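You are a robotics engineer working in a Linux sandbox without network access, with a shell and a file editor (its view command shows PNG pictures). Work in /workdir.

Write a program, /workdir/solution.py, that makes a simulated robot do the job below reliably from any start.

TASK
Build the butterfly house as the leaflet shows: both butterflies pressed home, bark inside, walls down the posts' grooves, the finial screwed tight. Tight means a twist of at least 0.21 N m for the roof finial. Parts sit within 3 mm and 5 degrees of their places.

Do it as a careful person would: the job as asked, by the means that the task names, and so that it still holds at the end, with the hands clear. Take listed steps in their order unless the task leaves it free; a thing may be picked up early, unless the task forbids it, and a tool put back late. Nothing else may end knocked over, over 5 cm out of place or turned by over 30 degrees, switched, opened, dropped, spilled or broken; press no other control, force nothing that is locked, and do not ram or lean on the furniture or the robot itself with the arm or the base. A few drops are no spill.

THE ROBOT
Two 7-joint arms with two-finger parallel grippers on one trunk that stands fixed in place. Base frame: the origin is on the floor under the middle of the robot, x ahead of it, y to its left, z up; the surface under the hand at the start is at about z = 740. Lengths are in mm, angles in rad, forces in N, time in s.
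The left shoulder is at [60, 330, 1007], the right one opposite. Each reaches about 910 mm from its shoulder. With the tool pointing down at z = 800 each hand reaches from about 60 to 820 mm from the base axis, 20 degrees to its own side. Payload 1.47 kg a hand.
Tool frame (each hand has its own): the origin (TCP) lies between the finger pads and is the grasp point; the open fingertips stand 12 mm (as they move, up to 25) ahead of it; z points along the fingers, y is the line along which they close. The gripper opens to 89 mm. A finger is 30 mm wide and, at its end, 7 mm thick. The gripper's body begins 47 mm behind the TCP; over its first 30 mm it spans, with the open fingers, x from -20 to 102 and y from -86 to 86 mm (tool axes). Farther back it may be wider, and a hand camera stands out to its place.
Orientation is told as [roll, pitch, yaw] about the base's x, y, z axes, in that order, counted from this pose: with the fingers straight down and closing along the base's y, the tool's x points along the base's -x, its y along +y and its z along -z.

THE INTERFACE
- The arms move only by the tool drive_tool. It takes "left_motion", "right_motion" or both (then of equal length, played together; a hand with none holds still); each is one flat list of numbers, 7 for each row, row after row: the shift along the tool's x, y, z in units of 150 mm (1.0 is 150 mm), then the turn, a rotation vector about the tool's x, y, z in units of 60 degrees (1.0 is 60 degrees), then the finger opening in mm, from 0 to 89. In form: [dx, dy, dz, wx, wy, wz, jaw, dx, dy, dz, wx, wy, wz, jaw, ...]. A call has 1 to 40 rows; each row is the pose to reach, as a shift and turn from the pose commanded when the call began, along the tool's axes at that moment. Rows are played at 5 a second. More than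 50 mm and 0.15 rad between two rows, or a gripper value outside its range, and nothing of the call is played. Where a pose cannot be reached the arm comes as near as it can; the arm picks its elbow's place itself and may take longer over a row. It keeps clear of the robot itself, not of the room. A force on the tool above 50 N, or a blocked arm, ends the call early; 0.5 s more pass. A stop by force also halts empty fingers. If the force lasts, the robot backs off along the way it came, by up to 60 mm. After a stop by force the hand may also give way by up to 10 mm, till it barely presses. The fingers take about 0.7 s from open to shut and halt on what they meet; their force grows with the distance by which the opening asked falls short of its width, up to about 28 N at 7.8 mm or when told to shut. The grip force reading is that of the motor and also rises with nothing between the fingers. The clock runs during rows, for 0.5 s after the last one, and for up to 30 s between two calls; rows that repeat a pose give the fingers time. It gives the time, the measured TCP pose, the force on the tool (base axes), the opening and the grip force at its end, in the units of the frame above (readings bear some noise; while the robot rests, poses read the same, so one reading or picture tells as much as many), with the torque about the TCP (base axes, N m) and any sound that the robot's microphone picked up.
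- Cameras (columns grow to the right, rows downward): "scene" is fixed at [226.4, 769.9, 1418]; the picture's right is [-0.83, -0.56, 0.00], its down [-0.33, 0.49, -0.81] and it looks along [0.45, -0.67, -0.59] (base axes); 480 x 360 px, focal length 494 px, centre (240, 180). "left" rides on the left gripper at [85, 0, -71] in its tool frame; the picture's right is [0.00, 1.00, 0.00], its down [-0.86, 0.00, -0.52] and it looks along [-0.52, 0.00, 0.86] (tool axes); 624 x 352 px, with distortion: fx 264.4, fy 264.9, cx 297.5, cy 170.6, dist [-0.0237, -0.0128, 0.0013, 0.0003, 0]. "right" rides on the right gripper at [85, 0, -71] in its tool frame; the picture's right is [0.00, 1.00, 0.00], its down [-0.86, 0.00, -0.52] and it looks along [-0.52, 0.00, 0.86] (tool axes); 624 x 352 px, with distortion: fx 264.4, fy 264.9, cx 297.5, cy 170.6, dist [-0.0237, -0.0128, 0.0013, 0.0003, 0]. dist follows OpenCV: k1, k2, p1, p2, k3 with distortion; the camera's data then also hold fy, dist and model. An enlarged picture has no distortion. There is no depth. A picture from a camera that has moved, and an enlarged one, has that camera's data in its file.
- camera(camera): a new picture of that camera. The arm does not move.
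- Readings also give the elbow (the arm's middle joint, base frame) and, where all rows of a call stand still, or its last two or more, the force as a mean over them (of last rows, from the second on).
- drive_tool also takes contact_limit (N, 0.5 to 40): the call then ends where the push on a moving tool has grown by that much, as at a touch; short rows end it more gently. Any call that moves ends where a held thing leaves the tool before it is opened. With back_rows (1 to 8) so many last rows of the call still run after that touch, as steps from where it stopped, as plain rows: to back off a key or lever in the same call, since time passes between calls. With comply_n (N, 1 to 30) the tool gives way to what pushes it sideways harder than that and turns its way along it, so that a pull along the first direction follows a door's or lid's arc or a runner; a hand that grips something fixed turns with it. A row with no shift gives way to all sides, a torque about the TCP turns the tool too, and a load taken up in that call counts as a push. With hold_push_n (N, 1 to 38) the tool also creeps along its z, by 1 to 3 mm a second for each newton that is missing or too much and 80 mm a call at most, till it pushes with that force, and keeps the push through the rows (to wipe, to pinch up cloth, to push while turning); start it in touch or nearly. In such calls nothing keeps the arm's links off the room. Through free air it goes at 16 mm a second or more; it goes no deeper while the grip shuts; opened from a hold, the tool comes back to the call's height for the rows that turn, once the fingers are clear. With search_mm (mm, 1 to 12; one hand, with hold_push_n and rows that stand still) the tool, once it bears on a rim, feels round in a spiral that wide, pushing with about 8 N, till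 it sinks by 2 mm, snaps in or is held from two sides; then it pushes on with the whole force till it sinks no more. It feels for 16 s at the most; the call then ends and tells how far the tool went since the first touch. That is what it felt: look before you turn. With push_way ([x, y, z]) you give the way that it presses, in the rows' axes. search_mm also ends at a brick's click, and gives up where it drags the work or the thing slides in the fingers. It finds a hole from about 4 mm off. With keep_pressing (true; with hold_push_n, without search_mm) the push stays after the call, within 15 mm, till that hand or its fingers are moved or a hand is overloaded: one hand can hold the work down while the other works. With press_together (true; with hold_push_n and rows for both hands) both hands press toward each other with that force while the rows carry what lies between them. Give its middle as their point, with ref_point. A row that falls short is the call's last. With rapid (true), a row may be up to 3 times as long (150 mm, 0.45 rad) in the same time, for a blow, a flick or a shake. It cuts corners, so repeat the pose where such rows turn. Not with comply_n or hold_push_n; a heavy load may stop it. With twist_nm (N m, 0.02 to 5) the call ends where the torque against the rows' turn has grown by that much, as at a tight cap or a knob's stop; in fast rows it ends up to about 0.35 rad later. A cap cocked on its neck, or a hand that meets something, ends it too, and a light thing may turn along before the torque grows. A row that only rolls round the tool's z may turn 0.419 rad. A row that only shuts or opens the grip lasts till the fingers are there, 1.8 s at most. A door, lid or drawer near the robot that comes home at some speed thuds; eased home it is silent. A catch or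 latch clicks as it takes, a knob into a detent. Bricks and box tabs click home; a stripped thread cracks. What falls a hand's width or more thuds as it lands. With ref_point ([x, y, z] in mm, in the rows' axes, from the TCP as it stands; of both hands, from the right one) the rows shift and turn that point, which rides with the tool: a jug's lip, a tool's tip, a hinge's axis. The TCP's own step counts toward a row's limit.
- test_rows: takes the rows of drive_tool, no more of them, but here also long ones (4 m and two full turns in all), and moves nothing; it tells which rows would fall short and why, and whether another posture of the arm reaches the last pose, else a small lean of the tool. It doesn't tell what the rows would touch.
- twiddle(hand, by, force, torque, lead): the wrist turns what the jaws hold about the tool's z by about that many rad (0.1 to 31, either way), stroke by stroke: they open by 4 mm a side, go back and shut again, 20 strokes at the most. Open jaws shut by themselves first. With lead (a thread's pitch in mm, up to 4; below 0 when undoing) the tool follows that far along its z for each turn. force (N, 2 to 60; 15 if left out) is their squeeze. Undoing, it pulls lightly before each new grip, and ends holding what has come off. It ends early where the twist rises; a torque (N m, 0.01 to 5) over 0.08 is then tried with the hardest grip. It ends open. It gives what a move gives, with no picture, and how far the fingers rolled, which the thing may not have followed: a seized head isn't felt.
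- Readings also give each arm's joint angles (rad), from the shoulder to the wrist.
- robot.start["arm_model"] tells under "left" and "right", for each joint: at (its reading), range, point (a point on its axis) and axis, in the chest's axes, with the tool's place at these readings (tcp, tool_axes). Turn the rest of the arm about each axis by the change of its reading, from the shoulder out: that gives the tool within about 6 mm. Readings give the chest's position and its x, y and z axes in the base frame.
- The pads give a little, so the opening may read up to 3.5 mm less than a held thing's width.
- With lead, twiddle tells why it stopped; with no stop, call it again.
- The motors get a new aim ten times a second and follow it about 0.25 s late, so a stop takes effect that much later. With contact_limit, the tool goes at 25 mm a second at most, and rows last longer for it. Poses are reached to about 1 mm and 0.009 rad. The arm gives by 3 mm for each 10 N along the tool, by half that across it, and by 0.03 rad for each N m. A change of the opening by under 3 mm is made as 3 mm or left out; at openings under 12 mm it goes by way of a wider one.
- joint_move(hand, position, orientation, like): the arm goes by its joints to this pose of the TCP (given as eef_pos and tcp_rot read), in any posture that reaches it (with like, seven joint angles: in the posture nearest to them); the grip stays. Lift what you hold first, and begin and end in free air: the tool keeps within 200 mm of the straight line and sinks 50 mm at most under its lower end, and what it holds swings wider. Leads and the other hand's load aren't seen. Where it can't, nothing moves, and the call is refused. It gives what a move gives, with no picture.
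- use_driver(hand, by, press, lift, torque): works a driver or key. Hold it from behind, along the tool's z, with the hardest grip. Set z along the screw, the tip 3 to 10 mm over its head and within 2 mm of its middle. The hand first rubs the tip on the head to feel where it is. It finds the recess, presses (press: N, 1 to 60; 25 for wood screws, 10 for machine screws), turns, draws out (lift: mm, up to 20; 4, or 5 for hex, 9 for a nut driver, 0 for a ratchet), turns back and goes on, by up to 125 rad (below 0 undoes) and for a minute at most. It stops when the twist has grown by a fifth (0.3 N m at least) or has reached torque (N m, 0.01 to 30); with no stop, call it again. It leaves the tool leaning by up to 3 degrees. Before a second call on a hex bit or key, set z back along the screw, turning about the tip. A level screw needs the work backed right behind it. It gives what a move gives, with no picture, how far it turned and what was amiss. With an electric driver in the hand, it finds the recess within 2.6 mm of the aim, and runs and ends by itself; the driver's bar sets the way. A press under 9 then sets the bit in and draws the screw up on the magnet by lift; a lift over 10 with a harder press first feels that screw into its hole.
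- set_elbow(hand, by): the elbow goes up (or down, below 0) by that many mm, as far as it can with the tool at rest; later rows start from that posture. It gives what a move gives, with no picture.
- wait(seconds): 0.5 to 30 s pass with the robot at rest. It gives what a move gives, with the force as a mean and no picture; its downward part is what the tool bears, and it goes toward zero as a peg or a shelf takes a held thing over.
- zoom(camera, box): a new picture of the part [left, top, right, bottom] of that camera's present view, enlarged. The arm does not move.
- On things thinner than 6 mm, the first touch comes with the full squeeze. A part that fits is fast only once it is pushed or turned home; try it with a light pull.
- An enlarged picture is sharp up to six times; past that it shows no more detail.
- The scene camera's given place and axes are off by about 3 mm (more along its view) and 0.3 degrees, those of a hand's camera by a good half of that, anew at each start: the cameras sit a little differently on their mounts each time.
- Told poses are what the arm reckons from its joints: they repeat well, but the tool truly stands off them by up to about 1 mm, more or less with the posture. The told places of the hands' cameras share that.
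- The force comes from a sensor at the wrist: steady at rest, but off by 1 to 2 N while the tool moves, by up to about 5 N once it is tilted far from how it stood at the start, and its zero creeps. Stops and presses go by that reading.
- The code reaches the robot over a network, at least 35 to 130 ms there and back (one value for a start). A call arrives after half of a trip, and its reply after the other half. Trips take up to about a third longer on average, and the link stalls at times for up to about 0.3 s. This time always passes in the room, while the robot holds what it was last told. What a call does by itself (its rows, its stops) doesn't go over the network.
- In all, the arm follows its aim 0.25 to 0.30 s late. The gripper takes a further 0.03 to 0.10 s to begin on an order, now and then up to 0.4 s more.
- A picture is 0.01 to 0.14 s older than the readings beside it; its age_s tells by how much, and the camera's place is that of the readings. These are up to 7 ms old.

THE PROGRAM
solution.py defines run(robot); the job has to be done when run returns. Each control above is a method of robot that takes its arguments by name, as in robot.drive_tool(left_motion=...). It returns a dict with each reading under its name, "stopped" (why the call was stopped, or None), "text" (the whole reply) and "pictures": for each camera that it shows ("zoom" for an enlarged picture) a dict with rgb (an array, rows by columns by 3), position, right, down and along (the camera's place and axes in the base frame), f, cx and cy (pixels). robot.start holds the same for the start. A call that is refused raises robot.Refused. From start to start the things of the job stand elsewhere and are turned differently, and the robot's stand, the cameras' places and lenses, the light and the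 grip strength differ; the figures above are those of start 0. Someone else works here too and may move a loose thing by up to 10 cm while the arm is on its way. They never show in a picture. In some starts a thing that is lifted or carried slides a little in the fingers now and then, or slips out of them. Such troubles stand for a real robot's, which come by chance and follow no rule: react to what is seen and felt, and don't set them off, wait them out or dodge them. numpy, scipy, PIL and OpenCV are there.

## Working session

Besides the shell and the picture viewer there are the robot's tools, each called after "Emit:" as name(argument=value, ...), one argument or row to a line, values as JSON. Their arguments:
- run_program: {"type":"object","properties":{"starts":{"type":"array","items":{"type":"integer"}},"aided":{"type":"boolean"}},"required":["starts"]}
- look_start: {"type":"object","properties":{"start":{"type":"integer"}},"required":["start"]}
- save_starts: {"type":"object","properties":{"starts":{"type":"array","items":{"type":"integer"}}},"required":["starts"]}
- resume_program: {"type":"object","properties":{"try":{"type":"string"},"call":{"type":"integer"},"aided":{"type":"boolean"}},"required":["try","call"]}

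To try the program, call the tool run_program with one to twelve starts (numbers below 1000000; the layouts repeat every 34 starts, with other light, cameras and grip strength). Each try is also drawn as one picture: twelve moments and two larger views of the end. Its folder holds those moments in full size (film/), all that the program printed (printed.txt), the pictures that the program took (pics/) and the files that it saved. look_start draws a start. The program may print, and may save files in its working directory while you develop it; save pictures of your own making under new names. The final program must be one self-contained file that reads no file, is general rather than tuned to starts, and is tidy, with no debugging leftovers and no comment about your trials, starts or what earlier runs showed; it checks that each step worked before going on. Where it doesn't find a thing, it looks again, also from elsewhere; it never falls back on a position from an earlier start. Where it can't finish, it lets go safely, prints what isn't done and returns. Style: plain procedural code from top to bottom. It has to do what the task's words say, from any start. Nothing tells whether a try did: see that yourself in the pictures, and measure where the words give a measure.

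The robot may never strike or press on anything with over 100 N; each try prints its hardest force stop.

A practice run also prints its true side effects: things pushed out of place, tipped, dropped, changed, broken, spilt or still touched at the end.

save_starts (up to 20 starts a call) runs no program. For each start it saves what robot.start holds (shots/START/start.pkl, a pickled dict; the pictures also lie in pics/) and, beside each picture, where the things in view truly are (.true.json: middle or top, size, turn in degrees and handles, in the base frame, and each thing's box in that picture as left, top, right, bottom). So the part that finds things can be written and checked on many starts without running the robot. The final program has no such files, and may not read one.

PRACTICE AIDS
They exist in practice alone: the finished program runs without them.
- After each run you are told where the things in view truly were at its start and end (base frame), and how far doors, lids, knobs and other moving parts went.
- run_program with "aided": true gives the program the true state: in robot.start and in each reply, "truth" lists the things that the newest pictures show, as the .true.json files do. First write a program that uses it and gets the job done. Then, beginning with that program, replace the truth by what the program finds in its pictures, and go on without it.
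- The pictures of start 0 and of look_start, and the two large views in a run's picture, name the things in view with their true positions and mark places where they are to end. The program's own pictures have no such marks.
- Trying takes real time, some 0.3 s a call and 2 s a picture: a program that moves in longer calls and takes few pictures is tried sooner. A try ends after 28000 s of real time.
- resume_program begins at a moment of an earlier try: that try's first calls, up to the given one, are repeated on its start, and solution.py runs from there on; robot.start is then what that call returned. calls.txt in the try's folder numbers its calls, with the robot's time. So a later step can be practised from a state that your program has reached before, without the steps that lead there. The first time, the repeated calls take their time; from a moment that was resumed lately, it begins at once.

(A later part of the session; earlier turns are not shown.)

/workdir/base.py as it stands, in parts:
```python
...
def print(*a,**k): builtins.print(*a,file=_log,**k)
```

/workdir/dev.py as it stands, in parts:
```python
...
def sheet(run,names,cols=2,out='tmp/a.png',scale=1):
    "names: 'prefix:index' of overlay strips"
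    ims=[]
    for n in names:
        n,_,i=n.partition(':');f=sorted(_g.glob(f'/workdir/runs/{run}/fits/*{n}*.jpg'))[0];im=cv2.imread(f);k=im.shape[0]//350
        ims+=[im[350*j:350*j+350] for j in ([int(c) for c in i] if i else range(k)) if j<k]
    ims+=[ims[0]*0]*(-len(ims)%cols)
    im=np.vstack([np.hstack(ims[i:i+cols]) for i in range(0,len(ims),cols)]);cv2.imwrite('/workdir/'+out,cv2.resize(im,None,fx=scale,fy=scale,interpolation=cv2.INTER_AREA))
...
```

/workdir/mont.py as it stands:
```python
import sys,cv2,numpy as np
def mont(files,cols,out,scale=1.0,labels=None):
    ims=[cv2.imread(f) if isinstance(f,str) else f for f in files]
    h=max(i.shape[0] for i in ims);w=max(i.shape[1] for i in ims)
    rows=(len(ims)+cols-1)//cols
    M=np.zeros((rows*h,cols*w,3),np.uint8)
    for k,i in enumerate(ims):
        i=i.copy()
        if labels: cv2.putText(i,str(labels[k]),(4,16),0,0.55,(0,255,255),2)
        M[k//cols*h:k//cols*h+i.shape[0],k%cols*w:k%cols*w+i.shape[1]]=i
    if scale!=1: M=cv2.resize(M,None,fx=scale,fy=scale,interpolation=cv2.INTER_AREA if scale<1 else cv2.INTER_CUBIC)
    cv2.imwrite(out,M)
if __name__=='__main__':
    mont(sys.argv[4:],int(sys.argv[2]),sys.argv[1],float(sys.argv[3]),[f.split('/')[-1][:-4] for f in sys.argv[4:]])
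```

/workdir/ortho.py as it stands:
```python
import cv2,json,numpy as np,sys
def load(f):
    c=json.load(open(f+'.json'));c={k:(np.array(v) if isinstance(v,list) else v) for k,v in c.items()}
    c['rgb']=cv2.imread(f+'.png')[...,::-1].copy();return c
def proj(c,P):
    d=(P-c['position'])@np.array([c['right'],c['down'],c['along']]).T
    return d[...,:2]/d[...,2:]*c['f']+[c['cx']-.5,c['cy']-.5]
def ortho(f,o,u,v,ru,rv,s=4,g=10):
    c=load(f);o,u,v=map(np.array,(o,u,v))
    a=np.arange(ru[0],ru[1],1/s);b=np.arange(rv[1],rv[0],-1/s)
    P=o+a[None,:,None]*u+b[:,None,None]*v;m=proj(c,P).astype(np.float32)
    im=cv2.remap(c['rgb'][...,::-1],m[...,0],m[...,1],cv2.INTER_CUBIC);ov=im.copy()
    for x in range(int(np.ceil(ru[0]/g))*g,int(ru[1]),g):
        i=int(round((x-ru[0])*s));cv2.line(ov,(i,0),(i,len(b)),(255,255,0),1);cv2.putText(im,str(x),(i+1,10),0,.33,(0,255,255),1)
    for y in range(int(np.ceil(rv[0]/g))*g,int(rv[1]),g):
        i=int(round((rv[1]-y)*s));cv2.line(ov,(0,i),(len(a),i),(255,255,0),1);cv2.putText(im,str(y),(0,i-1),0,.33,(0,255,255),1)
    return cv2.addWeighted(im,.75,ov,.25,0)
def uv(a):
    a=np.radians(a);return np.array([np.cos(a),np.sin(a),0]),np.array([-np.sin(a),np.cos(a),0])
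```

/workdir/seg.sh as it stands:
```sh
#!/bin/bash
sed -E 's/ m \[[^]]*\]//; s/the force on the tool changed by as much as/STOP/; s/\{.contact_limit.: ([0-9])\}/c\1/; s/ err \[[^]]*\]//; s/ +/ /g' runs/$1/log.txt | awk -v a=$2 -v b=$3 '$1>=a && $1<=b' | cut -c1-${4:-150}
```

```bash
cd /workdir && ./seg.sh 022_start7 100 260 170 | grep -v "FIT is_gone" | head -90
```

```text
 104.9 #69 drive {'contact_limit': 10} r at [ 610.1 -117.4 836.1] gap 47.7 f [0.6, -0.1, 0.2] 
 106.0 #70 wait {'seconds': 0.5} r at [ 610.1 -117.5 835.7] gap 47.7 f [0.2, -0.1, -0.2] 
 108.2 #73 drive r at [ 614.6 -212.3 843.1] gap 47.7 f [0.2, -0.2, 0.0] 
 109.2 #74 wait {'seconds': 0.5} r at [ 614.7 -212.2 843. ] gap 47.7 f [0.3, -0.1, 0.0] 
 111.0 #76 drive r at [ 611.8 -293.6 865.1] gap 47.7 f [0.1, -0.4, -0.1] 
 112.1 #77 wait {'seconds': 0.5} r at [ 611.8 -293.6 864.6] gap 47.7 f [0.2, -0.4, -0.3] 
 113.9 #79 drive r at [ 518.2 -241. 863.4] gap 47.7 f [0.5, -0.4, 0.0] 
 113.9 travelled, posture off 0.15
 115.0 #80 wait {'seconds': 0.5} r at [ 518.4 -241.2 863.4] gap 47.7 f [0.1, -0.2, 0.0] 
 115.0 FIT refit bark rack m0.95 len3266 moved 1.2 mm 0.2 deg [ 509.1 -155.1 739.4 -90. -0.2 -0. ] 
 117.2 #83 joint l at [ 329.9 259.8 1120.2] gap 88.7 f [0.6, 0.3, 0.0] 
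 117.2 travelled, posture off 0.01
 118.2 #84 wait {'seconds': 0.5} l at [ 330.2 260.1 1120.4] gap 88.7 f [0.6, 0.2, 0.0] 
 118.2 FIT side_view bark rack m0.83 len2279 moved 5.4 mm 0.6 deg [ 514. -153.1 740.4 -89.6 0.2 0.2] 
 118.2 FIT refit_held blue butterfly m0.76 len2114 moved 1.7 mm 1.2 deg [ 509.4 -240.2 793.2 -89.9 1. -0.2] vs truth [-0.4 0.3 0.7]
 118.2 FIT refit_held blue butterfly m0.76 len2114 moved 1.7 mm 1.2 deg [ 509.4 -240.2 793.2 -89.9 1. -0.2] vs truth [-0.4 0.3 0.7]
 118.2 FIT refit_held blue butterfly m0.76 len2120 moved 7.5 mm 1.2 deg [ 509.5 -240.2 793.1 -89.8 1. -0.2] vs truth [-0.4 0.3 0.6]
 118.2 FIT refit_held blue butterfly m0.76 len2116 moved 16.5 mm 1.2 deg [ 509.5 -240.2 793.2 -89.8 1. -0.2] vs truth [-0.4 0.3 0.7]
 120.8 #86 drive c6 r at [ 517.8 -240. 839.3] gap 47.7 f [0.1, 0.0, -0.1] 
 121.9 #87 wait {'seconds': 0.5} r at [ 518. -240.1 839.7] gap 47.7 f [0.2, 0.1, -0.1] 
 121.9 FIT refit bark rack m0.94 len3081 moved 0.5 mm 0.2 deg [ 509.5 -155.1 739.7 -89.9 -0.2 0. ] 
 121.9 FIT side_view bark rack m0.82 len2391 moved 5.0 mm 0.6 deg [ 514. -153.1 740.4 -89.6 0.2 0.2] 
 121.9 FIT refit_held blue butterfly m0.73 len2378 moved 0.4 mm 0.2 deg [ 509.6 -240.3 769.8 -89.9 0.1 -0.1] vs truth [-0.3 -0.3 0.3]
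 121.9 FIT refit_held blue butterfly m0.73 len2378 moved 0.4 mm 0.2 deg [ 509.7 -240.3 769.8 -89.9 0.1 -0. ] vs truth [-0.3 -0.3 0.3]
 121.9 FIT refit_held blue butterfly m0.73 len2378 moved 9.4 mm 0.2 deg [ 509.6 -240.3 769.8 -89.9 0.1 -0.1] vs truth [-0.3 -0.3 0.3]
 121.9 FIT refit_held blue butterfly m0.36 len2411 moved 14.1 mm 5.0 deg [ 513.8 -240.3 764.9 -89.7 0. 5.2] vs truth [ 1.1 -0.3 -4.7]
 124.1 #91 drive c6 r at [ 517.7 -239.2 832.3] gap 47.7 f [0.3, 0.1, -0.1] 
 125.2 #92 wait {'seconds': 0.5} r at [ 517.7 -239.3 832.4] gap 47.7 f [0.2, 0.0, -0.1] 
 127.4 #93 drive c3 r at [ 517.4 -239.7 823. ] gap 47.7 f [0.4, -0.3, 0.0] 
 129.3 #94 drive c4 r at [ 517.9 -239.3 819.1] gap 47.7 f [0.2, -0.5, 0.7] STOP 
 130.4 #95 wait {'seconds': 0.5} r at [ 518. -239.4 819.1] gap 47.7 f [0.2, -0.4, 0.5] 
 130.4 LEFT True [ 0.2 -0.1 0.3] bark rack drop 0
 131.4 #96 drive r at [ 518. -239.4 819. ] gap 62.3 f [0.2, -0.6, 0.4] 
 132.8 #97 drive r at [ 537.1 -238.2 875.7] gap 62.3 f [0.2, -0.2, -0.1] 
 133.9 #98 wait {'seconds': 0.5} r at [ 537.1 -238. 875.5] gap 62.3 f [0.3, -0.2, -0.3] 
 133.9 FIT refit bark rack m0.85 len5772 moved 0.6 mm 0.3 deg [ 509.7 -155.6 739.8 -89.9 -0.3 0.2] 
 133.9 FIT refit blue butterfly m0.82 len1874 moved 1.1 mm 0.2 deg [ 510.5 -240.5 750. -90. -0.1 0.1] vs truth [ 0.4 -0.4 1.5]
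 133.9 SEAT [84.9 0.6 9.7 -0.1 0.1 -0.1]
 133.9 MOVE floor left 20 6 [ 739. 64. 740. -173. 0. -0.]
 135.4 #101 drive r at [ 537.6 -254.3 886.6] gap 62.3 f [0.2, -0.4, -0.1] 
 137.3 #102 joint r at [ 419.4 -490.5 1129.3] gap 62.3 f [-0.1, 0.0, -0.1] 
 137.3 travelled, posture off 0.00
 138.8 #103 drive l at [ 330.2 260.1 1120.3] gap 19.5 f [1.0, 0.3, -0.4] 
 141.4 #104 joint l at [ 714.5 95.8 1028.5] gap 19.5 f [0.8, 0.4, -0.3] 
 143.0 #105 drive {'contact_limit': 10} l at [ 716.7 72.6 1023.4] gap 19.5 f [0.7, 0.6, -0.1] 
 143.0 travelled, posture off 0.08
 144.1 #106 wait {'seconds': 0.5} l at [ 716.8 72.8 1023.3] gap 19.5 f [0.7, 0.7, -0.2] 
 144.1 FIT refit floor m0.87 len1260 moved 1.0 mm 0.2 deg [ 739. 64.8 739.7 -172.7 0.1 -0.2] vs truth [ 1.6 0.2 -0.2]
 145.0 #108 drive l at [ 717.1 72.9 1022.5] gap 19.5 f [0.8, 0.2, -0.3] 
 146.1 #109 wait {'seconds': 0.5} l at [ 717. 72.7 1022.4] gap 19.5 f [0.7, 0.1, -0.3] 
 149.1 #110 drive c5 l at [735.8 66.3 967. ] gap 19.5 f [0.7, 0.3, 0.2] 
 150.1 #111 drive l at [736. 66. 967.] gap 5.9 f [1.5, -0.3, 0.0] 
 151.7 #112 drive l at [ 735.6 66.2 1013.2] gap 0.0 f [0.4, 0.6, -0.2] 
 151.7 NOTE lost floor
 151.7 TROUBLE the floor slipped out of the fingers
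 153.1 #113 drive l at [ 735.6 66.1 1011.9] gap 88.7 f [0.9, 0.5, -0.2] 
 154.0 #114 joint l at [ 735.3 65.3 1039.2] gap 88.7 f [0.6, 0.3, -0.1] 
 154.0 travelled, posture off 0.01
 155.0 #115 drive r at [ 420.3 -490. 1130.4] gap 88.7 f [0.3, -0.1, -0.2] 
 157.3 #116 joint l at [ 683. 219. 1078.5] gap 88.7 f [0.9, 0.4, -0.1] 
 159.5 #117 joint l at [ 574.6 230.5 1150.2] gap 88.7 f [0.6, -0.1, -0.2] 
 159.5 travelled, posture off 0.02
 161.4 #118 joint r at [ 575. -229.5 1149.7] gap 88.7 f [0.4, -0.1, 0.0] 
 161.4 travelled, posture off 0.01
 162.5 #119 wait {'seconds': 0.5} r at [ 574.9 -230.1 1150. ] gap 88.7 f [0.2, 0.0, -0.3] 
 162.5 NOTE found floor [ 739. 64. 740. -173. 0. -0.] None vs truth 2.1 mm 0.3 deg
 162.5 NOTE rehearse [ 739. 64. -173.] 5.0 []
 162.5 NOTE rehearse [550. 100. 90.] 0.0 ['floor']
 162.5 MOVE floor left 20 6 [ 739. 64. 740. -173. 0. -0.]
 199.3 #152 joint r at [ 420. -490.1 1130. ] gap 88.7 f [0.3, -0.2, -0.2] 
 199.3 travelled, posture off 0.06
 200.5 #153 drive l at [ 575.5 229.9 1150.2] gap 20.5 f [0.3, 0.1, 0.0] 
 202.9 #154 joint l at [ 659. 147. 1106.9] gap 20.5 f [0.5, 0.1, -0.3] 
 205.1 #155 joint l at [ 713.4 66.2 1029. ] gap 20.5 f [0.7, 0.6, -0.1] 
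 206.2 #156 drive {'contact_limit': 10} l at [ 715.3 60.8 1022.2] gap 20.5 f [0.3, 0.5, -0.3] 
 206.2 travelled, posture off 0.04
 207.3 #157 wait {'seconds': 0.5} l at [ 715.3 60.9 1022.7] gap 20.5 f [0.2, 0.4, 0.0] 
 207.3 FIT refit floor m0.91 len1285 moved 0.5 mm 0.1 deg [ 739.5 64.6 739.7 -172.7 0.1 0. ] vs truth [ 2.2 0.4 -0.3]
 208.3 #159 drive l at [ 716.1 62.4 1022.2] gap 20.5 f [0.1, 0.0, -0.3] 
 209.4 #160 wait {'seconds': 0.5} l at [ 716.1 62.4 1022.7] gap 20.5 f [0.3, 0.0, -0.3] 
 212.4 #161 drive c5 l at [735.8 64.3 966.5] gap 20.5 f [0.4, 0.2, -0.1] 
 213.4 #162 drive l at [735.7 64.2 966.5] gap 5.9 f [0.1, 0.0, -0.1] 
 214.8 #163 drive l at [ 735.4 63.6 1010.6] gap 5.9 f [0.8, 0.3, -3.6] 
 214.8 took
 221.4 #164 wait {'seconds': 0.5} l at [ 735.4 63.6 1011.1] gap 5.9 f [0.7, 0.3, -3.1] 
 223.3 #166 drive l at [ 655.9 75.9 1075.3] gap 5.9 f [0.7, -0.7, -3.5] 
 224.9 #167 drive l at [ 585.3 97.1 1122.5] gap 5.9 f [0.7, -0.1, -3.0] 
 227.0 #168 drive {'contact_limit': 10} l at [ 568.7 96.2 1110.2] gap 5.9 f [0.3, 0.1, -3.0] 
 229.1 #169 drive l at [ 543.7 90.5 1101.5] gap 5.6 f [0.3, -0.3, -2.9] 
 230.9 #170 drive l at [ 523.4 82.6 1102.7] gap 5.9 f [0.5, 0.3, -3.2] 
```

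View /workdir/runs/022_start7/film.png

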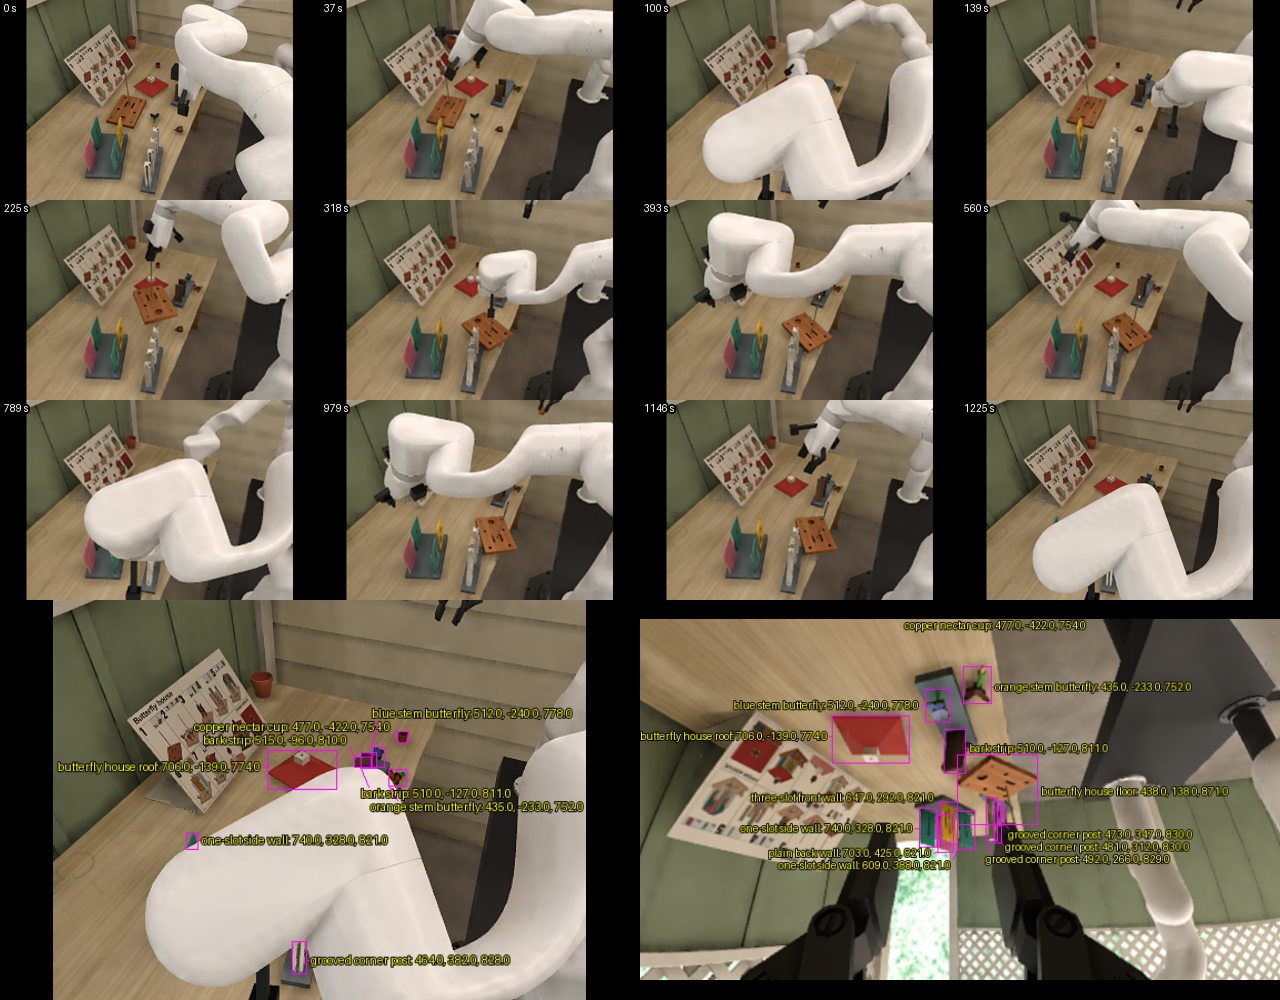

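```bash
cd /workdir && ./seg.sh 022_start7 228 345 180 | grep -v "FIT is_gone" | awk '!/refit_held/ || NR%4==0' | head -80
```

```text
 229.1 #169 drive l at [ 543.7 90.5 1101.5] gap 5.6 f [0.3, -0.3, -2.9] 
 230.9 #170 drive l at [ 523.4 82.6 1102.7] gap 5.9 f [0.5, 0.3, -3.2] 
 232.7 #171 drive l at [ 554.7 103.5 1120.7] gap 5.9 f [0.6, 0.2, -3.3] 
 235.8 #172 drive {'contact_limit': 10} l at [ 556.9 92.5 1060.5] gap 5.9 f [-0.1, 1.0, -1.5] 
 238.8 #173 drive {'contact_limit': 10} l at [ 550. 103.9 1001.6] gap 5.9 f [0.6, 1.3, -0.4] 
 240.3 #174 joint l at [ 550. 103.8 1001.1] gap 5.9 f [0.4, 0.5, -2.1] 
 240.3 travelled, posture off 0.01
 241.4 #175 wait {'seconds': 0.5} l at [ 549.8 103.6 1001.3] gap 5.6 f [0.3, 0.5, -2.1] {'heard': 'thud'}
 241.4 FIT refit_held floor m0.40 len1026 moved 16.2 mm 3.2 deg [549.6 114.3 762.7 91.1 -2.8 -0. ] vs truth [11.7 13. 4.5]
 241.4 FIT refit_held floor m0.29 len1004 moved 12.8 mm 3.0 deg [550.3 -5.9 798.3 89. 29.2 -0.4] vs truth [ 12.5 -42.8 24.9]
 241.4 FIT refit_held floor m0.36 len1132 moved 13.4 mm 2.9 deg [549.4 112.6 775.8 75.3 -2.6 0.8] vs truth [10.6 2.6 17.2]
 241.4 FIT refit_held floor m0.41 len1089 moved 32.0 mm 6.8 deg [549.5 130.3 766.7 61.8 -5.8 3.2] vs truth [7.8 5. 6.1]
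 241.4 TROUBLE the floor does not sit in the fingers as it should
 246.5 #177 joint r at [ 575.1 -230.4 1149.6] gap 88.7 f [0.6, -0.3, -0.2] 
 246.5 travelled, posture off 0.03
 247.6 #178 wait {'seconds': 0.5} r at [ 575.2 -230.3 1149.6] gap 88.7 f [0.4, -0.3, -0.3] 
 247.6 NOTE lost bark
 247.6 NOTE lost finial
 247.6 NOTE found bark [513. -65. 756. 2. 4. 32.] None vs truth 3.6 mm 4.6 deg
 255.2 #197 joint r at [ 499.8 -160.4 1150. ] gap 88.7 f [0.5, -0.3, -0.1] 
 255.2 travelled, posture off 0.04
 256.3 #198 wait {'seconds': 0.5} r at [ 500. -160.6 1149.8] gap 88.7 f [0.4, -0.1, -0.2] 
 262.7 #206 drive l at [ 578.8 67.5 1156.7] gap 5.6 f [0.3, 0.5, -3.3] 
 264.9 #207 drive l at [ 550. 103.5 1265.8] gap 5.6 f [1.0, -0.2, -4.2] 
 264.9 travelled, posture off 0.05
 267.3 #208 drive l at [ 555.5 257.1 1215.5] gap 5.6 f [0.4, 0.0, -3.3] 
 269.5 #209 drive l at [ 490.3 417.1 1168.1] gap 5.6 f [0.6, 0.2, -2.3] 
 274.5 #210 drive {'contact_limit': 10} l at [ 420.3 489.9 1129.7] gap 5.9 f [0.8, 0.3, -0.3] 
 274.5 travelled, posture off 0.39
 276.5 #211 joint r at [ 581.7 -267.1 1132.1] gap 88.7 f [0.6, -0.2, -0.1] 
 279.2 #212 joint r at [ 640. -399.3 1150. ] gap 88.7 f [0.7, 0.0, -0.3] 
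 279.2 travelled, posture off 0.06
 280.3 #213 wait {'seconds': 0.5} r at [ 640. -399.4 1150. ] gap 88.7 f [0.5, -0.1, -0.3] 
 283.8 #216 drive l at [ 491.6 488.4 1247.6] gap 5.6 f [0.7, 0.8, -3.1] 
 285.2 #217 drive l at [ 420.7 490. 1276.3] gap 5.6 f [0.7, 0.8, -2.8] 
 285.2 travelled, posture off 0.01
 288.3 #218 joint r at [ 690.3 -170.5 1150.1] gap 88.7 f [0.4, -0.3, -0.4] 
 288.3 travelled, posture off 0.02
 290.1 #219 drive l at [ 426.4 493.6 1171.8] gap 5.6 f [0.7, 0.4, -2.7] 
 292.4 #220 drive {'contact_limit': 10} l at [ 420.4 490.1 1129.9] gap 5.9 f [1.0, 0.3, -2.1] 
 292.4 travelled, posture off 0.38
 293.6 #221 wait {'seconds': 0.5} l at [ 420.5 490.2 1129.9] gap 5.9 f [0.9, 0.4, -2.3] 
 297.0 #224 drive l at [ 420.5 490.4 1276.3] gap 5.6 f [0.8, 0.1, -3.5] 
 297.0 travelled, posture off 0.00
 298.6 #225 joint r at [ 479.7 -330.9 1149.9] gap 88.7 f [0.1, -0.3, -0.3] 
 298.6 travelled, posture off 0.02
 300.5 #226 drive l at [ 426.2 493.8 1171.9] gap 5.6 f [0.4, 0.4, -2.1] 
 302.8 #227 drive {'contact_limit': 10} l at [ 420.5 489.4 1130.1] gap 5.6 f [0.9, 0.4, -3.0] 
 302.8 travelled, posture off 0.36
 303.9 #228 wait {'seconds': 0.5} l at [ 420.3 489.9 1130.1] gap 5.6 f [1.0, 0.4, -3.1] 
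 303.9 NOTE put down floor
 307.4 #231 drive l at [ 420.2 489.5 1172.7] gap 5.6 f [0.7, 0.7, -3.4] 
 309.8 #232 drive l at [ 476.3 291.2 1176.2] gap 5.6 f [0.9, 0.6, -3.1] 
 312.0 #233 drive l at [ 434.5 109.4 1180.4] gap 5.6 f [1.0, 0.9, -3.5] 
 313.2 #234 drive l at [ 456.6 120. 1120.3] gap 5.6 f [0.9, 0.4, -2.8] 
 318.4 #235 drive {'contact_limit': 10} l at [ 469.9 149.9 1011.7] gap 5.6 f [0.9, 0.5, -2.6] 
 319.8 #236 joint l at [ 469.8 150. 1011.8] gap 5.6 f [0.9, 0.4, -2.8] 
 319.8 travelled, posture off 0.01
 322.2 #237 drive c4 l at [469.8 150.1 993.7] gap 5.6 f [0.7, 0.7, -2.3] STOP 
 323.2 #238 drive l at [470. 150.1 993.8] gap 20.1 f [0.7, 0.6, 0.0] 
 323.2 NOTE lost floor
 324.9 #239 drive l at [ 460.3 182.8 1044. ] gap 20.1 f [1.0, 0.1, 0.4] 
 326.3 #240 drive l at [ 460.3 182.7 1042.9] gap 88.3 f [0.8, 0.5, 0.2] 
 328.7 #241 joint l at [ 575. 230.4 1150. ] gap 88.3 f [0.7, 0.0, 0.0] 
 328.7 travelled, posture off 0.06
 330.2 #242 joint r at [ 574.8 -230.3 1150.1] gap 88.7 f [0.4, -0.4, -0.4] 
 330.2 travelled, posture off 0.02
 331.3 #243 wait {'seconds': 0.5} r at [ 575. -230.5 1149.8] gap 88.7 f [0.4, -0.2, -0.3] 
 331.3 NOTE lost bark
 331.3 NOTE lost post
```

```bash
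cd /workdir && ls runs/022_start7/fits | sed -n '1,200p' | awk -F_ '$1>=160 && $1<=200' | grep jpg; python -c "
import dev
dev.sheet('022_start7',['0176_refit_held','0165_is_gone'])"; grep -n "FIT is_gone" runs/022_start7/log.txt | awk '$2>214 && $2<245' | cut -c1-170
```

```text
0165_is_gone_roof.jpg
0176_refit_held_floor.jpg
0181_is_gone_barkrack.jpg
0183_is_gone_bark.jpg
0185_is_gone_bark.jpg
0187_is_gone_bark.jpg
0188_is_gone_roof.jpg
0189_is_gone_orangebutterfly.jpg
0190_is_gone_bluebutterfly.jpg
0191_is_gone_cup.jpg
0192_is_gone_finial.jpg
155: 221.4    FIT is_gone roof m0.79 len3054 moved 6.5 mm 0.2 deg [ 706.2 -133.3  739.6  162.5    0.1   -0.2] err [0.28 0.38 0.32] vs truth [ 0.1  5.6 -0.4]
```

View /workdir/tmp/a.png

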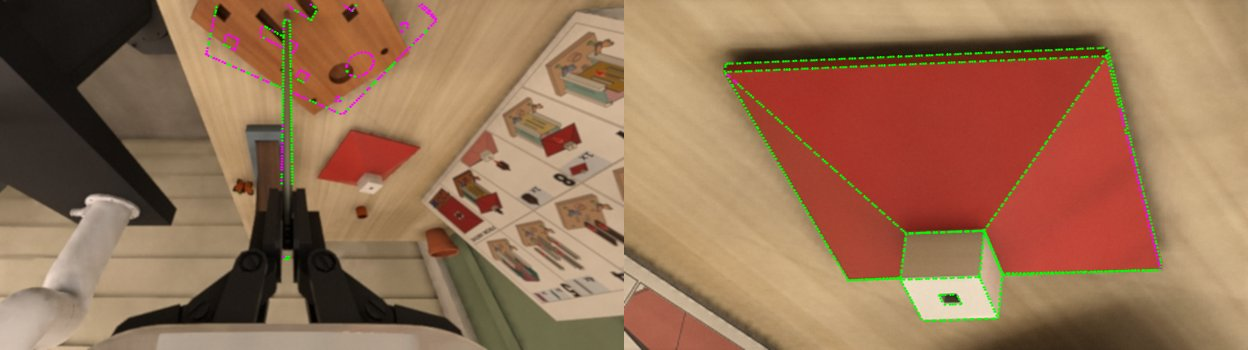

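```bash
cd /workdir && sed -n '160,178p' runs/022_start7/calls.txt | cut -c1-220; ls runs/022_start7/film; cat runs/022_start7/printed.txt | head -20; ls runs/022_start7/pics | head; cat base.py | head -40
```

```text
160 209.4 s wait
161 212.4 s drive_tool
162 213.4 s drive_tool
163 214.8 s drive_tool
164 221.4 s wait
165 221.4 s zoom
166 223.3 s drive_tool
167 224.9 s drive_tool
168 227.0 s drive_tool
169 229.1 s drive_tool
170 230.9 s drive_tool
171 232.7 s drive_tool
172 235.8 s drive_tool
173 238.8 s drive_tool
174 240.3 s joint_move
175 241.4 s wait
176 241.5 s zoom
177 246.5 s joint_move
178 247.6 s wait
00_0s.png
01_37s.png
02_100s.png
03_139s.png
04_225s.png
05_318s.png
06_393s.png
07_560s.png
08_789s.png
09_979s.png
10_1146s.png
11_1225s.png
the floor slipped out of the fingers; trying again
the floor does not sit in the fingers as it should; trying again
the fingers did not get hold of the floor; trying again
the floor is not where it was; trying again
the floor is not where it was; trying again
the floor is not where it was; trying again
not found: floor, bark, finial; trying again
not found: floor, finial; trying again
not found: floor, finial; trying again
not found: floor, finial; trying again
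not found: floor, finial; trying again
not found: floor, finial; trying again
not found: floor, finial; trying again
not found: floor, finial; trying again
Not done: cup, orange butterfly, blue butterfly, bark, bark, post, post, post, post, side wall, side wall, back wall, front wall, roof, finial
000_left.json
000_left.png
000_right.json
000_right.png
000_scene.json
000_scene.png
007_zoom.json
007_zoom.png
008_zoom.json
008_zoom.png
import sys; sys.path.insert(0,'/workdir')
import time,os,pickle
from kin import *
np.set_printoptions(precision=2,suppress=True,linewidth=160)
CAM=np.array([85,0,-71.])
def toolR(head,tilt,spin=0):
    "tool z tilted from straight down toward heading; spin 0: camera behind"
    return Rz(np.array(head*D))@Ry(np.array(-tilt*D))@R0@Rz(np.array(spin*D))
class H:
    def __init__(s,robot):
        s.r=robot; s.last=robot.start
        s.jaw={h:min(89,max(0,robot.start[h+'_finger_gap'])) for h in('left','right')}
        s.n=0;s.cmd={h:s.pose(h) for h in SH}
    def pose(s,h): return np.array(s.last[h+'_eef_pos']),rpy2R(s.last[h+'_tcp_rot'])
    def rep(s,w,h,p,R,t):
        q,Q=s.pose(h);L=s.last
        print(w,h[0],np.round(p,1),'err',np.round(q-p,1),np.round(Rot.from_matrix(R.T@Q).as_rotvec()/D,1),(L['stopped'] or '')[:90],'F',L[h+'_ft_force'],'gap',L[h+'_finger_gap'],L[h+'_finger_force'],'t',L['t'],'M',L[h+'_moment'],[ (k,v) for k,v in L.items() if not k.startswith(('stopped','left_','right_','chest','left joints','right joints')) and k not in('t','text','stopped','pictures','truth')])
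    def move(s,h,p=None,R=None,jaw=None,step=40,astep=.14,hold=1,**kw):
        p0,Ra=s.cmd[h]
        p=p0 if p is None else np.array(p,float); R=Ra if R is None else R
        if jaw is not None: s.jaw[h]=jaw
        d=Ra.T@(p-p0); w=Rot.from_matrix(Ra.T@R).as_rotvec()
        n=int(max(1,np.ceil(np.linalg.norm(d)/step),np.ceil(np.linalg.norm(w)/astep)))
        rows=[]
        for k in list(range(1,n+1))+[n]*hold: rows+=list(d*k/n/150)+list(w*k/n/(60*D))+[s.jaw[h]]
        t=time.time()
        s.last=s.r.drive_tool(**{h+'_motion':[float(x) for x in rows]},**kw)
        s.rep('move',h,p,R,t);s.cmd[h]=(p,R)
        if s.last['stopped'] or 'hold_push_n' in kw or np.linalg.norm(s.pose(h)[0]-p)>4: s.cmd[h]=s.pose(h)
        return s.last
    def rel(s,h,d,**kw): return s.move(h,s.cmd[h][0]+d,**kw)
    def grip(s,h,jaw,hold=2):
        s.jaw[h]=jaw;t=time.time()
        s.last=s.r.drive_tool(**{h+'_motion':[0,0,0,0,0,0,jaw]*hold})
        s.rep('grip',h,*s.pose(h),t)
    def go(s,h,p,R):
        p=np.array(p,float);Q=ik(h,p,R)
        if not len(Q): print('NO IK',p);return False
        q0=np.array(s.last[h+'_joint angles']);E=fk(h,Q)[2]['E']
        c=np.linalg.norm(Q-q0,axis=1)-E[:,2]/100+5*np.maximum(0,np.maximum(Q-HI,LO-Q)+.2).sum(1)
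```

```bash
cd /workdir && cat > solution.py <<'EOF'
def run(robot):
    r=robot.start
    print(r['t'],r['left_eef_pos'],r['left_tcp_rot'],r['left_joint angles'],r['left_ft_force'],r['left_moment'])
    for c in ('left','right','scene'):
        r=robot.camera(camera=c)
        print(c,[(t['name'][-10:],t['centre'],t['yaw'],t['tilt']) for t in r['truth'] if 'floor' in t['name'] or 'bark' in t['name'] or 'finial' in t['name']])
EOF
```

```text
(no output)
```

Emit:
resume_program(
  try="022_start7",
  call=168,
  aided=true,
)

```text
start 7: the program ran to its end; ended at 227 s after 3 calls; force stops 0; side effects: bh floor is still touched; picture: runs/023_start7/film.png
truly, at the start (base frame, mm): butterfly house floor middle [733.0, 97.0, 862.0], turned -173.0 degrees; grooved corner post middle [457.0, 412.0, 829.0], turned 104.0 degrees; grooved corner post middle [469.0, 363.0, 829.0], turned 104.0 degrees; grooved corner post middle [481.0, 314.0, 829.0], turned -166.0 degrees; grooved corner post middle [493.0, 266.0, 829.0], turned -166.0 degrees; plain back wall middle [703.0, 425.0, 821.0], turned -69.0 degrees; one-slot side wall middle [609.0, 388.0, 821.0], turned -69.0 degrees; one-slot side wall middle [740.0, 328.0, 821.0], turned -69.0 degrees; three-slot front wall middle [647.0, 292.0, 821.0], turned -69.0 degrees; bark strip middle [510.0, -65.0, 810.0], turned -90.0 degrees; bark strip middle [510.0, -115.0, 810.0], turned -90.0 degrees; butterfly house roof middle [706.0, -139.0, 774.0], turned 162.0 degrees; copper nectar cup middle [751.0, -341.0, 754.0], turned 8.0 degrees; roof finial middle [445.0, 112.0, 754.0], turned -47.0 degrees; orange stem butterfly middle [435.0, -233.0, 752.0], turned 155.0 degrees; blue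 stem butterfly middle [574.0, 100.0, 752.0], turned 25.0 degrees
truly, at the end (base frame, mm): butterfly house floor middle [544.0, 98.0, 989.0], turned -119.0 degrees; grooved corner post middle [457.0, 412.0, 829.0], turned 104.0 degrees; grooved corner post middle [469.0, 363.0, 829.0], turned 104.0 degrees; grooved corner post middle [481.0, 314.0, 829.0], turned -166.0 degrees; grooved corner post middle [493.0, 266.0, 829.0], turned -166.0 degrees; plain back wall middle [703.0, 425.0, 821.0], turned -69.0 degrees; one-slot side wall middle [609.0, 388.0, 821.0], turned -69.0 degrees; one-slot side wall middle [740.0, 328.0, 821.0], turned -69.0 degrees; three-slot front wall middle [647.0, 292.0, 821.0], turned -69.0 degrees; bark strip middle [510.0, -65.0, 810.0], turned -90.0 degrees; bark strip middle [510.0, -115.0, 810.0], turned -90.0 degrees; butterfly house roof middle [706.0, -139.0, 774.0], turned 162.0 degrees; copper nectar cup middle [751.0, -341.0, 754.0], turned 8.0 degrees; roof finial middle [445.0, 112.0, 754.0], turned -47.0 degrees; orange stem butterfly middle [435.0, -233.0, 752.0], turned 155.0 degrees; blue stem butterfly middle [512.0, -240.0, 778.0], turned -90.0 degrees
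227.0 [568.9, 96.3, 1110.2] [-0.077, -0.19, 1.29] [0.475, 0.279, 0.056, 1.297, -0.22, 1.538, -1.326] [0.3, 0.1, -3.0] [-0.01, -0.02, 0.01]
left [('ouse floor', [545.0, 99.0, 989.0], -119.0, 7), ('bark strip', [510.0, -65.0, 810.0], -90.0, 0), ('bark strip', [510.0, -115.0, 810.0], -90.0, 0), ('oof finial', [445.0, 112.0, 754.0], -47.0, 92)]
right [('ouse floor', [544.0, 99.0, 989.0], -119.0, 7), ('bark strip', [510.0, -65.0, 810.0], -90.0, 0), ('bark strip', [510.0, -115.0, 810.0], -90.0, 0), ('oof finial', [445.0, 112.0, 754.0], -47.0, 92)]
scene [('ouse floor', [544.0, 98.0, 989.0], -119.0, 7), ('bark strip', [510.0, -65.0, 810.0], -90.0, 0), ('bark strip', [510.0, -115.0, 810.0], -90.0, 0), ('oof finial', [445.0, 112.0, 754.0], -47.0, 92)]
```

Emit:
resume_program(
  try="022_start7",
  call=171,
  aided=true,
)

```text
start 7: the program ran to its end; ended at 233 s after 3 calls; force stops 0; side effects: bh floor is still touched; picture: runs/024_start7/film.png
truly, at the start (base frame, mm): butterfly house floor middle [733.0, 97.0, 862.0], turned -173.0 degrees; grooved corner post middle [457.0, 412.0, 829.0], turned 104.0 degrees; grooved corner post middle [469.0, 363.0, 829.0], turned 104.0 degrees; grooved corner post middle [481.0, 314.0, 829.0], turned -166.0 degrees; grooved corner post middle [493.0, 266.0, 829.0], turned -166.0 degrees; plain back wall middle [703.0, 425.0, 821.0], turned -69.0 degrees; one-slot side wall middle [609.0, 388.0, 821.0], turned -69.0 degrees; one-slot side wall middle [740.0, 328.0, 821.0], turned -69.0 degrees; three-slot front wall middle [647.0, 292.0, 821.0], turned -69.0 degrees; bark strip middle [510.0, -65.0, 810.0], turned -90.0 degrees; bark strip middle [510.0, -115.0, 810.0], turned -90.0 degrees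; butterfly house roof middle [706.0, -139.0, 774.0], turned 162.0 degrees; copper nectar cup middle [751.0, -341.0, 754.0], turned 8.0 degrees; roof finial middle [445.0, 112.0, 754.0], turned -47.0 degrees; orange stem butterfly middle [435.0, -233.0, 752.0], turned 155.0 degrees; blue stem butterfly middle [574.0, 100.0, 752.0], turned 25.0 degrees
truly, at the end (base frame, mm): butterfly house floor middle [546.0, 50.0, 1011.0], turned -23.0 degrees; grooved corner post middle [457.0, 412.0, 829.0], turned 104.0 degrees; grooved corner post middle [469.0, 363.0, 829.0], turned 104.0 degrees; grooved corner post middle [481.0, 314.0, 829.0], turned -166.0 degrees; grooved corner post middle [493.0, 266.0, 829.0], turned -166.0 degrees; plain back wall middle [703.0, 425.0, 821.0], turned -69.0 degrees; one-slot side wall middle [609.0, 388.0, 821.0], turned -69.0 degrees; one-slot side wall middle [740.0, 328.0, 821.0], turned -69.0 degrees; three-slot front wall middle [647.0, 292.0, 821.0], turned -69.0 degrees; bark strip middle [510.0, -65.0, 810.0], turned -90.0 degrees; bark strip middle [510.0, -115.0, 810.0], turned -90.0 degrees; butterfly house roof middle [706.0, -139.0, 774.0], turned 162.0 degrees; copper nectar cup middle [751.0, -341.0, 754.0], turned 8.0 degrees; roof finial middle [445.0, 112.0, 754.0], turned -47.0 degrees; orange stem butterfly middle [435.0, -233.0, 752.0], turned 155.0 degrees; blue stem butterfly middle [512.0, -240.0, 778.0], turned -90.0 degrees
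232.7 [554.9, 103.5, 1120.6] [0.211, -0.105, 3.03] [0.398, 0.318, -0.099, 1.201, 0.26, 1.684, 0.223] [0.6, 0.2, -3.3] [0.18, 0.05, -0.01]
left [('ouse floor', [546.0, 50.0, 1011.0], -23.0, 11), ('bark strip', [510.0, -65.0, 810.0], -90.0, 0), ('bark strip', [510.0, -115.0, 810.0], -90.0, 0), ('oof finial', [445.0, 112.0, 754.0], -47.0, 92)]
right [('ouse floor', [546.0, 50.0, 1011.0], -23.0, 11), ('bark strip', [510.0, -65.0, 810.0], -90.0, 0), ('bark strip', [510.0, -115.0, 810.0], -90.0, 0), ('oof finial', [445.0, 112.0, 754.0], -47.0, 92)]
scene [('ouse floor', [546.0, 50.0, 1011.0], -23.0, 11), ('bark strip', [510.0, -65.0, 810.0], -90.0, 0), ('bark strip', [510.0, -115.0, 810.0], -90.0, 0), ('oof finial', [445.0, 112.0, 754.0], -47.0, 92)]
```

```bash
cd /workdir && ./seg.sh 022_start15 1196 1290 175 | grep -v "FIT is_gone" | grep -v wait | head -75; grep -n "TRUE" runs/022_start15/log.txt | cut -c1-200
```

```text
1196.5 FIT refit floor m0.77 len11922 moved 0.5 mm 0.3 deg [530.6 9.2 739.7 88.6 -0. 0.2] vs truth [-0. 0.3 -0.4]
1196.5 FIT refit floor m0.77 len11883 moved 0.5 mm 0.3 deg [530.5 9.2 739.7 88.6 -0. 0.2] vs truth [-0. 0.3 -0.4]
1196.5 FIT side_view floor m0.81 len3214 moved 4.7 mm 0.4 deg [526.8 6.5 739.5 88.8 0.2 0.2] vs truth [-3.8 -1.7 -0.6]
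1196.5 FIT refit_held front wall m0.72 len3465 moved 1.5 mm 0.1 deg [576.4 8.3 944.2 -91. -0. 0.1] vs truth [ 0.4 -0.6 -0.3]
1196.5 FIT refit_held front wall m0.72 len3468 moved 1.5 mm 0.2 deg [576.4 8.5 944.3 -90.9 0.1 0.1] vs truth [ 0.3 -0.6 -0.2]
1196.5 FIT refit_held front wall m0.72 len3460 moved 8.4 mm 0.1 deg [576.4 8.4 944.2 -91. -0. 0.1] vs truth [ 0.3 -0.6 -0.3]
1196.5 FIT refit_held front wall m0.72 len3468 moved 17.3 mm 0.1 deg [576.4 8.3 944.2 -91. -0. 0.1] vs truth [ 0.4 -0.6 -0.3]
1200.3 #942 drive c6 l at [ 574.2 8.1 1057.1] gap 80.5 f [0.4, 0.4, -0.1] 
1201.5 FIT refit floor m0.76 len11318 moved 0.5 mm 0.2 deg [530.8 9. 739.6 88.6 -0. 0.2] vs truth [ 0.2 0.1 -0.5]
1201.5 FIT refit floor m0.76 len11353 moved 0.6 mm 0.2 deg [530.9 9. 739.6 88.6 -0. 0.2] vs truth [ 0.3 0.1 -0.6]
1201.5 FIT side_view floor m0.82 len3813 moved 4.5 mm 0.3 deg [526.9 6.7 739.7 88.8 0.2 0.2] vs truth [-3.8 -1.6 -0.4]
1201.5 FIT refit_held front wall m0.72 len4090 moved 0.5 mm 0.2 deg [576.3 9. 919.3 -91.5 0.2 -0.3] vs truth [ 0.7 0.7 -0.2]
1201.5 FIT refit_held front wall m0.72 len4090 moved 0.5 mm 0.2 deg [576.3 9. 919.3 -91.5 0.2 -0.3] vs truth [ 0.7 0.7 -0.2]
1201.5 FIT refit_held front wall m0.72 len4086 moved 9.0 mm 0.2 deg [576.3 9. 919.3 -91.5 0.2 -0.3] vs truth [ 0.7 0.7 -0.2]
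1201.5 FIT refit_held front wall m0.66 len4079 moved 16.8 mm 0.6 deg [576.9 9.1 918.1 -91.4 0.4 0.4] vs truth [ 0.4 0.6 -1.4]
1204.9 #948 drive c6 l at [ 573.1 6.9 1050.7] gap 80.5 f [0.5, 0.1, -0.5] 
1206.9 #950 drive c6 l at [ 573.9 7.4 1050.1] gap 80.5 f [0.5, 0.1, -0.1] 
1208.9 #952 drive c6 l at [ 573. 7. 1050.1] gap 80.5 f [0.6, 0.1, -0.3] 
1212.6 #954 drive c3 l at [ 573.9 7. 1040.1] gap 80.5 f [0.4, 0.2, -0.1] 
1217.4 #955 drive c5 l at [575. 7.1 942.5] gap 80.5 f [0.6, 0.0, -0.3] 
1218.9 #956 drive c4 l at [573.9 7.1 935.9] gap 80.5 f [0.5, 0.1, -0.2] 
1220.1 LEFT True [ 0.3 -0.8 38.9] floor drop 39
1221.1 #958 drive l at [573.9 7. 936.1] gap 88.7 f [0.4, 0.1, 0.2] 
1222.6 #959 drive l at [564.1 7.2 995. ] gap 88.7 f [0.5, 0.0, -0.1] 
1223.7 FIT refit floor m0.66 len11016 moved 0.6 mm 0.4 deg [531.3 9.2 740.2 88.3 -0.1 0. ] vs truth [ 0.3 -0. 0.2]
1223.7 FIT refit floor m0.66 len11122 moved 0.6 mm 0.4 deg [531.2 9.2 740.2 88.3 -0.1 0. ] vs truth [ 0.3 -0. 0.2]
1223.7 FIT let_go front wall m0.81 len1703 moved 1.5 mm 0.8 deg [576. 7.9 758.8 -91.4 0.1 -0.7] vs truth [-0.2 0.7 -1.7]
1223.7 FIT let_go front wall m0.41 len2775 moved 9.6 mm 0.5 deg [576.9 6.4 770.2 -91.4 -0. 0.3] vs truth [-0.5 -0.5 9.7]
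1223.7 FIT let_go front wall m0.20 len2732 moved 1.5 mm 0.2 deg [577. 7.7 800.4 -91.6 -0. 0. ] vs truth [ 0. 0.8 39.9]
1223.7 SEAT [ 0. -44.7 18.6 -179.6 -0. -0.7]
1223.7 MOVE roof right 0 32 [ 655. -182. 740. 82. 0. -0.]
1227.4 #964 drive l at [ 581.4 116.8 1004.2] gap 88.7 f [0.3, -0.4, -0.3] 
1230.0 #965 joint l at [ 530.2 355.2 1048.6] gap 88.7 f [0.3, -0.3, -0.6] 
1232.5 #966 joint l at [ 420.1 489.7 1130.2] gap 88.7 f [0.5, 0.1, -0.3] 
1232.5 travelled, posture off 0.00
1233.6 #967 drive r at [ 420.2 -489.8 1129.9] gap 46.1 f [1.3, 0.2, 0.0] 
1236.6 #968 joint r at [ 568.1 -394.8 994.7] gap 46.1 f [0.9, 0.1, -0.1] 
1238.7 #969 joint r at [ 653.7 -182.1 873.8] gap 46.1 f [0.8, -0.2, 0.1] 
1238.7 travelled, posture off 0.02
1239.8 FIT refit roof m0.90 len2505 moved 0.8 mm 0.2 deg [ 654.1 -182.4 739.8 82.2 0.2 0. ] vs truth [-0.8 -0.3 -0.2]
1241.0 #972 drive r at [ 654. -181.5 873.8] gap 46.1 f [0.9, 0.1, 0.2] 
1245.2 #974 drive c5 r at [ 654.6 -181.9 814. ] gap 46.1 f [0.6, 0.1, 0.2] 
1247.0 #975 drive r at [ 655.3 -181.7 813.6] gap 32.0 f [0.7, -0.1, 0.5] 
1248.5 #976 drive r at [ 654.9 -181.7 858.4] gap 32.0 f [0.7, 0.0, -1.8] 
1248.5 took
1251.1 #977 drive r at [ 543.7 -211.6 960.4] gap 32.0 f [1.2, 0.1, -1.6] 
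1254.6 #980 drive r at [ 482.2 -77.5 1029.4] gap 32.0 f [1.1, -0.3, -1.5] 
1257.9 #983 drive r at [ 392.6 12.3 1088.2] gap 32.0 f [1.2, -0.1, -1.5] 
1257.9 travelled, posture off 0.07
1259.0 FIT refit floor m0.69 len5016 moved 3.6 mm 0.8 deg [529.3 12.2 740.3 89.1 -0.1 0.1] vs truth [-1.5 1.4 0.3]
1259.0 FIT refit floor m0.71 len4865 moved 3.7 mm 0.9 deg [529.1 12.2 740.3 89.1 -0.1 0.2] vs truth [-1.5 1.4 0.2]
1262.2 #987 drive r at [ 531.2 12.8 1092.7] gap 32.0 f [0.9, 0.3, -1.4] 
1263.3 FIT side_view floor m0.84 len345 moved 2.1 mm 0.1 deg [530.9 12.8 739.2 89.1 -0.1 0.1] vs truth [ 0. 2. -0.8]
1263.3 FIT refit_held roof m0.76 len6388 moved 1.5 mm 1.5 deg [ 530.5 10.8 1018.9 -1. -0.5 -1.4] vs truth [-0.8 -0.3 0.3]
1263.3 FIT refit_held roof m0.76 len6401 moved 1.5 mm 1.5 deg [ 530.5 10.8 1018.9 -1. -0.5 -1.4] vs truth [-0.7 -0.3 0.3]
1263.3 FIT refit_held roof m0.76 len6401 moved 9.3 mm 1.5 deg [ 530.5 10.8 1018.9 -1. -0.5 -1.4] vs truth [-0.7 -0.3 0.3]
1263.3 FIT refit_held roof m0.76 len6410 moved 18.2 mm 1.5 deg [ 530.5 10.8 1018.8 -1. -0.5 -1.4] vs truth [-0.7 -0.3 0.3]
1266.6 #992 drive c6 r at [ 530.5 11.8 1068.7] gap 32.0 f [0.9, 0.3, -1.4] 
1267.7 FIT side_view floor m0.55 len1110 moved 2.8 mm 0.1 deg [531.2 11.8 742.4 89.1 -0.1 0. ] vs truth [0.3 1. 2.4]
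1267.7 FIT refit_held roof m0.60 len6502 moved 0.4 mm 0.1 deg [529.3 12.4 995.2 -0.6 0.2 0.3] vs truth [-0.6 0.2 0.7]
1267.7 FIT refit_held roof m0.59 len6521 moved 0.3 mm 0.2 deg [529.3 12.3 995.1 -0.6 0.3 0.1] vs truth [-0.5 0.3 0.6]
1267.7 FIT refit_held roof m0.61 len6515 moved 9.1 mm 0.6 deg [529.2 12.2 995. -0.6 0.2 -0.3] vs truth [-0.7 0.4 0.5]
1267.7 FIT refit_held roof m0.60 len6508 moved 18.1 mm 0.5 deg [529.3 12.3 995. -0.6 0.3 -0.2] vs truth [-0.6 0.4 0.5]
1267.7 FIT refit_held roof m0.59 len6531 moved 15.8 mm 15.3 deg [529.3 12.3 995.1 -0.7 0.3 -0. ] vs truth [-0.5 0.3 0.6]
1267.7 FIT refit_held roof m0.61 len6479 moved 16.2 mm 14.3 deg [529.2 12.2 994.9 -0.7 0.1 -0.4] vs truth [-0.7 0.5 0.4]
1267.7 FIT refit_held roof m0.24 len7714 moved 3.3 mm 1.2 deg [ 528.7 46.4 1001.5 -1.4 0.4 33.4] vs truth [-1.5 15.4 1.3]
1267.7 FIT refit_held roof m0.38 len5780 moved 20.4 mm 12.4 deg [ 528.5 -0.2 1005.2 -1. 0.2 -19.3] vs truth [-1.2 -0.8 8.8]
1271.3 #997 drive c6 r at [ 531.2 10.9 1059.9] gap 32.0 f [1.0, 0.0, -1.3] 
1274.7 #999 drive c3 r at [ 530.5 12.2 1051.2] gap 32.0 f [0.9, 0.2, -1.2] 
1278.1 #1000 drive c5 r at [530.2 11.4 983.1] gap 32.0 f [1.6, -2.0, -0.6] 
1279.7 #1001 drive c4 r at [530.4 11.4 976.8] gap 32.0 f [0.7, -1.4, 2.3] 
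1281.8 #1003 drive r at [530.3 11.4 976.8] gap 32.0 f [1.0, -0.4, 1.0] 
1281.8 LEFT True [-0.4 0.2 0.1] floor drop 0
1282.9 #1004 drive r at [530.3 11.1 975.8] gap 46.4 f [1.1, 0.1, 0.3] 
1284.4 #1005 drive r at [ 530.9 9.4 1035.6] gap 46.4 f [1.1, 0.1, 0.1] 
1169:1285.5 TRUE  [('bark', [-5.6, -0.4, -0.5], 7), ('bark', [-4.6, -0.7, 0.5], 5)]
1219:1353.4 TRUE  [('bark', [-5.6, -0.4, -0.5], 7), ('bark', [-4.6, -0.7, 0.5], 5)]
1262:1401.0 TRUE  [('bark', [-5.6, -0.4, -0.5], 7), ('bark', [-4.6, -0.7, 0.5], 5)]
1334:1624.7 TRUE  [('bark', [-6.1, -0.9, -0.5], 7), ('bark', [-5.1, -0.5, 0.5], 6)]
1344:1630.6 TRUE end [('bark', [-6.1, -0.9, -0.5], 7), ('bark', [-5.1, -0.5, 0.5], 6)]
1346:1630.6 TRUE end [('bark', [-6.1, -0.9, -0.5], 7), ('bark', [-5.1, -0.5, 0.5], 6)]
1348:1630.6 TRUE end [('bark', [-6.1, -0.9, -0.5], 7), ('bark', [-5.1, -0.5, 0.5], 6)]
```

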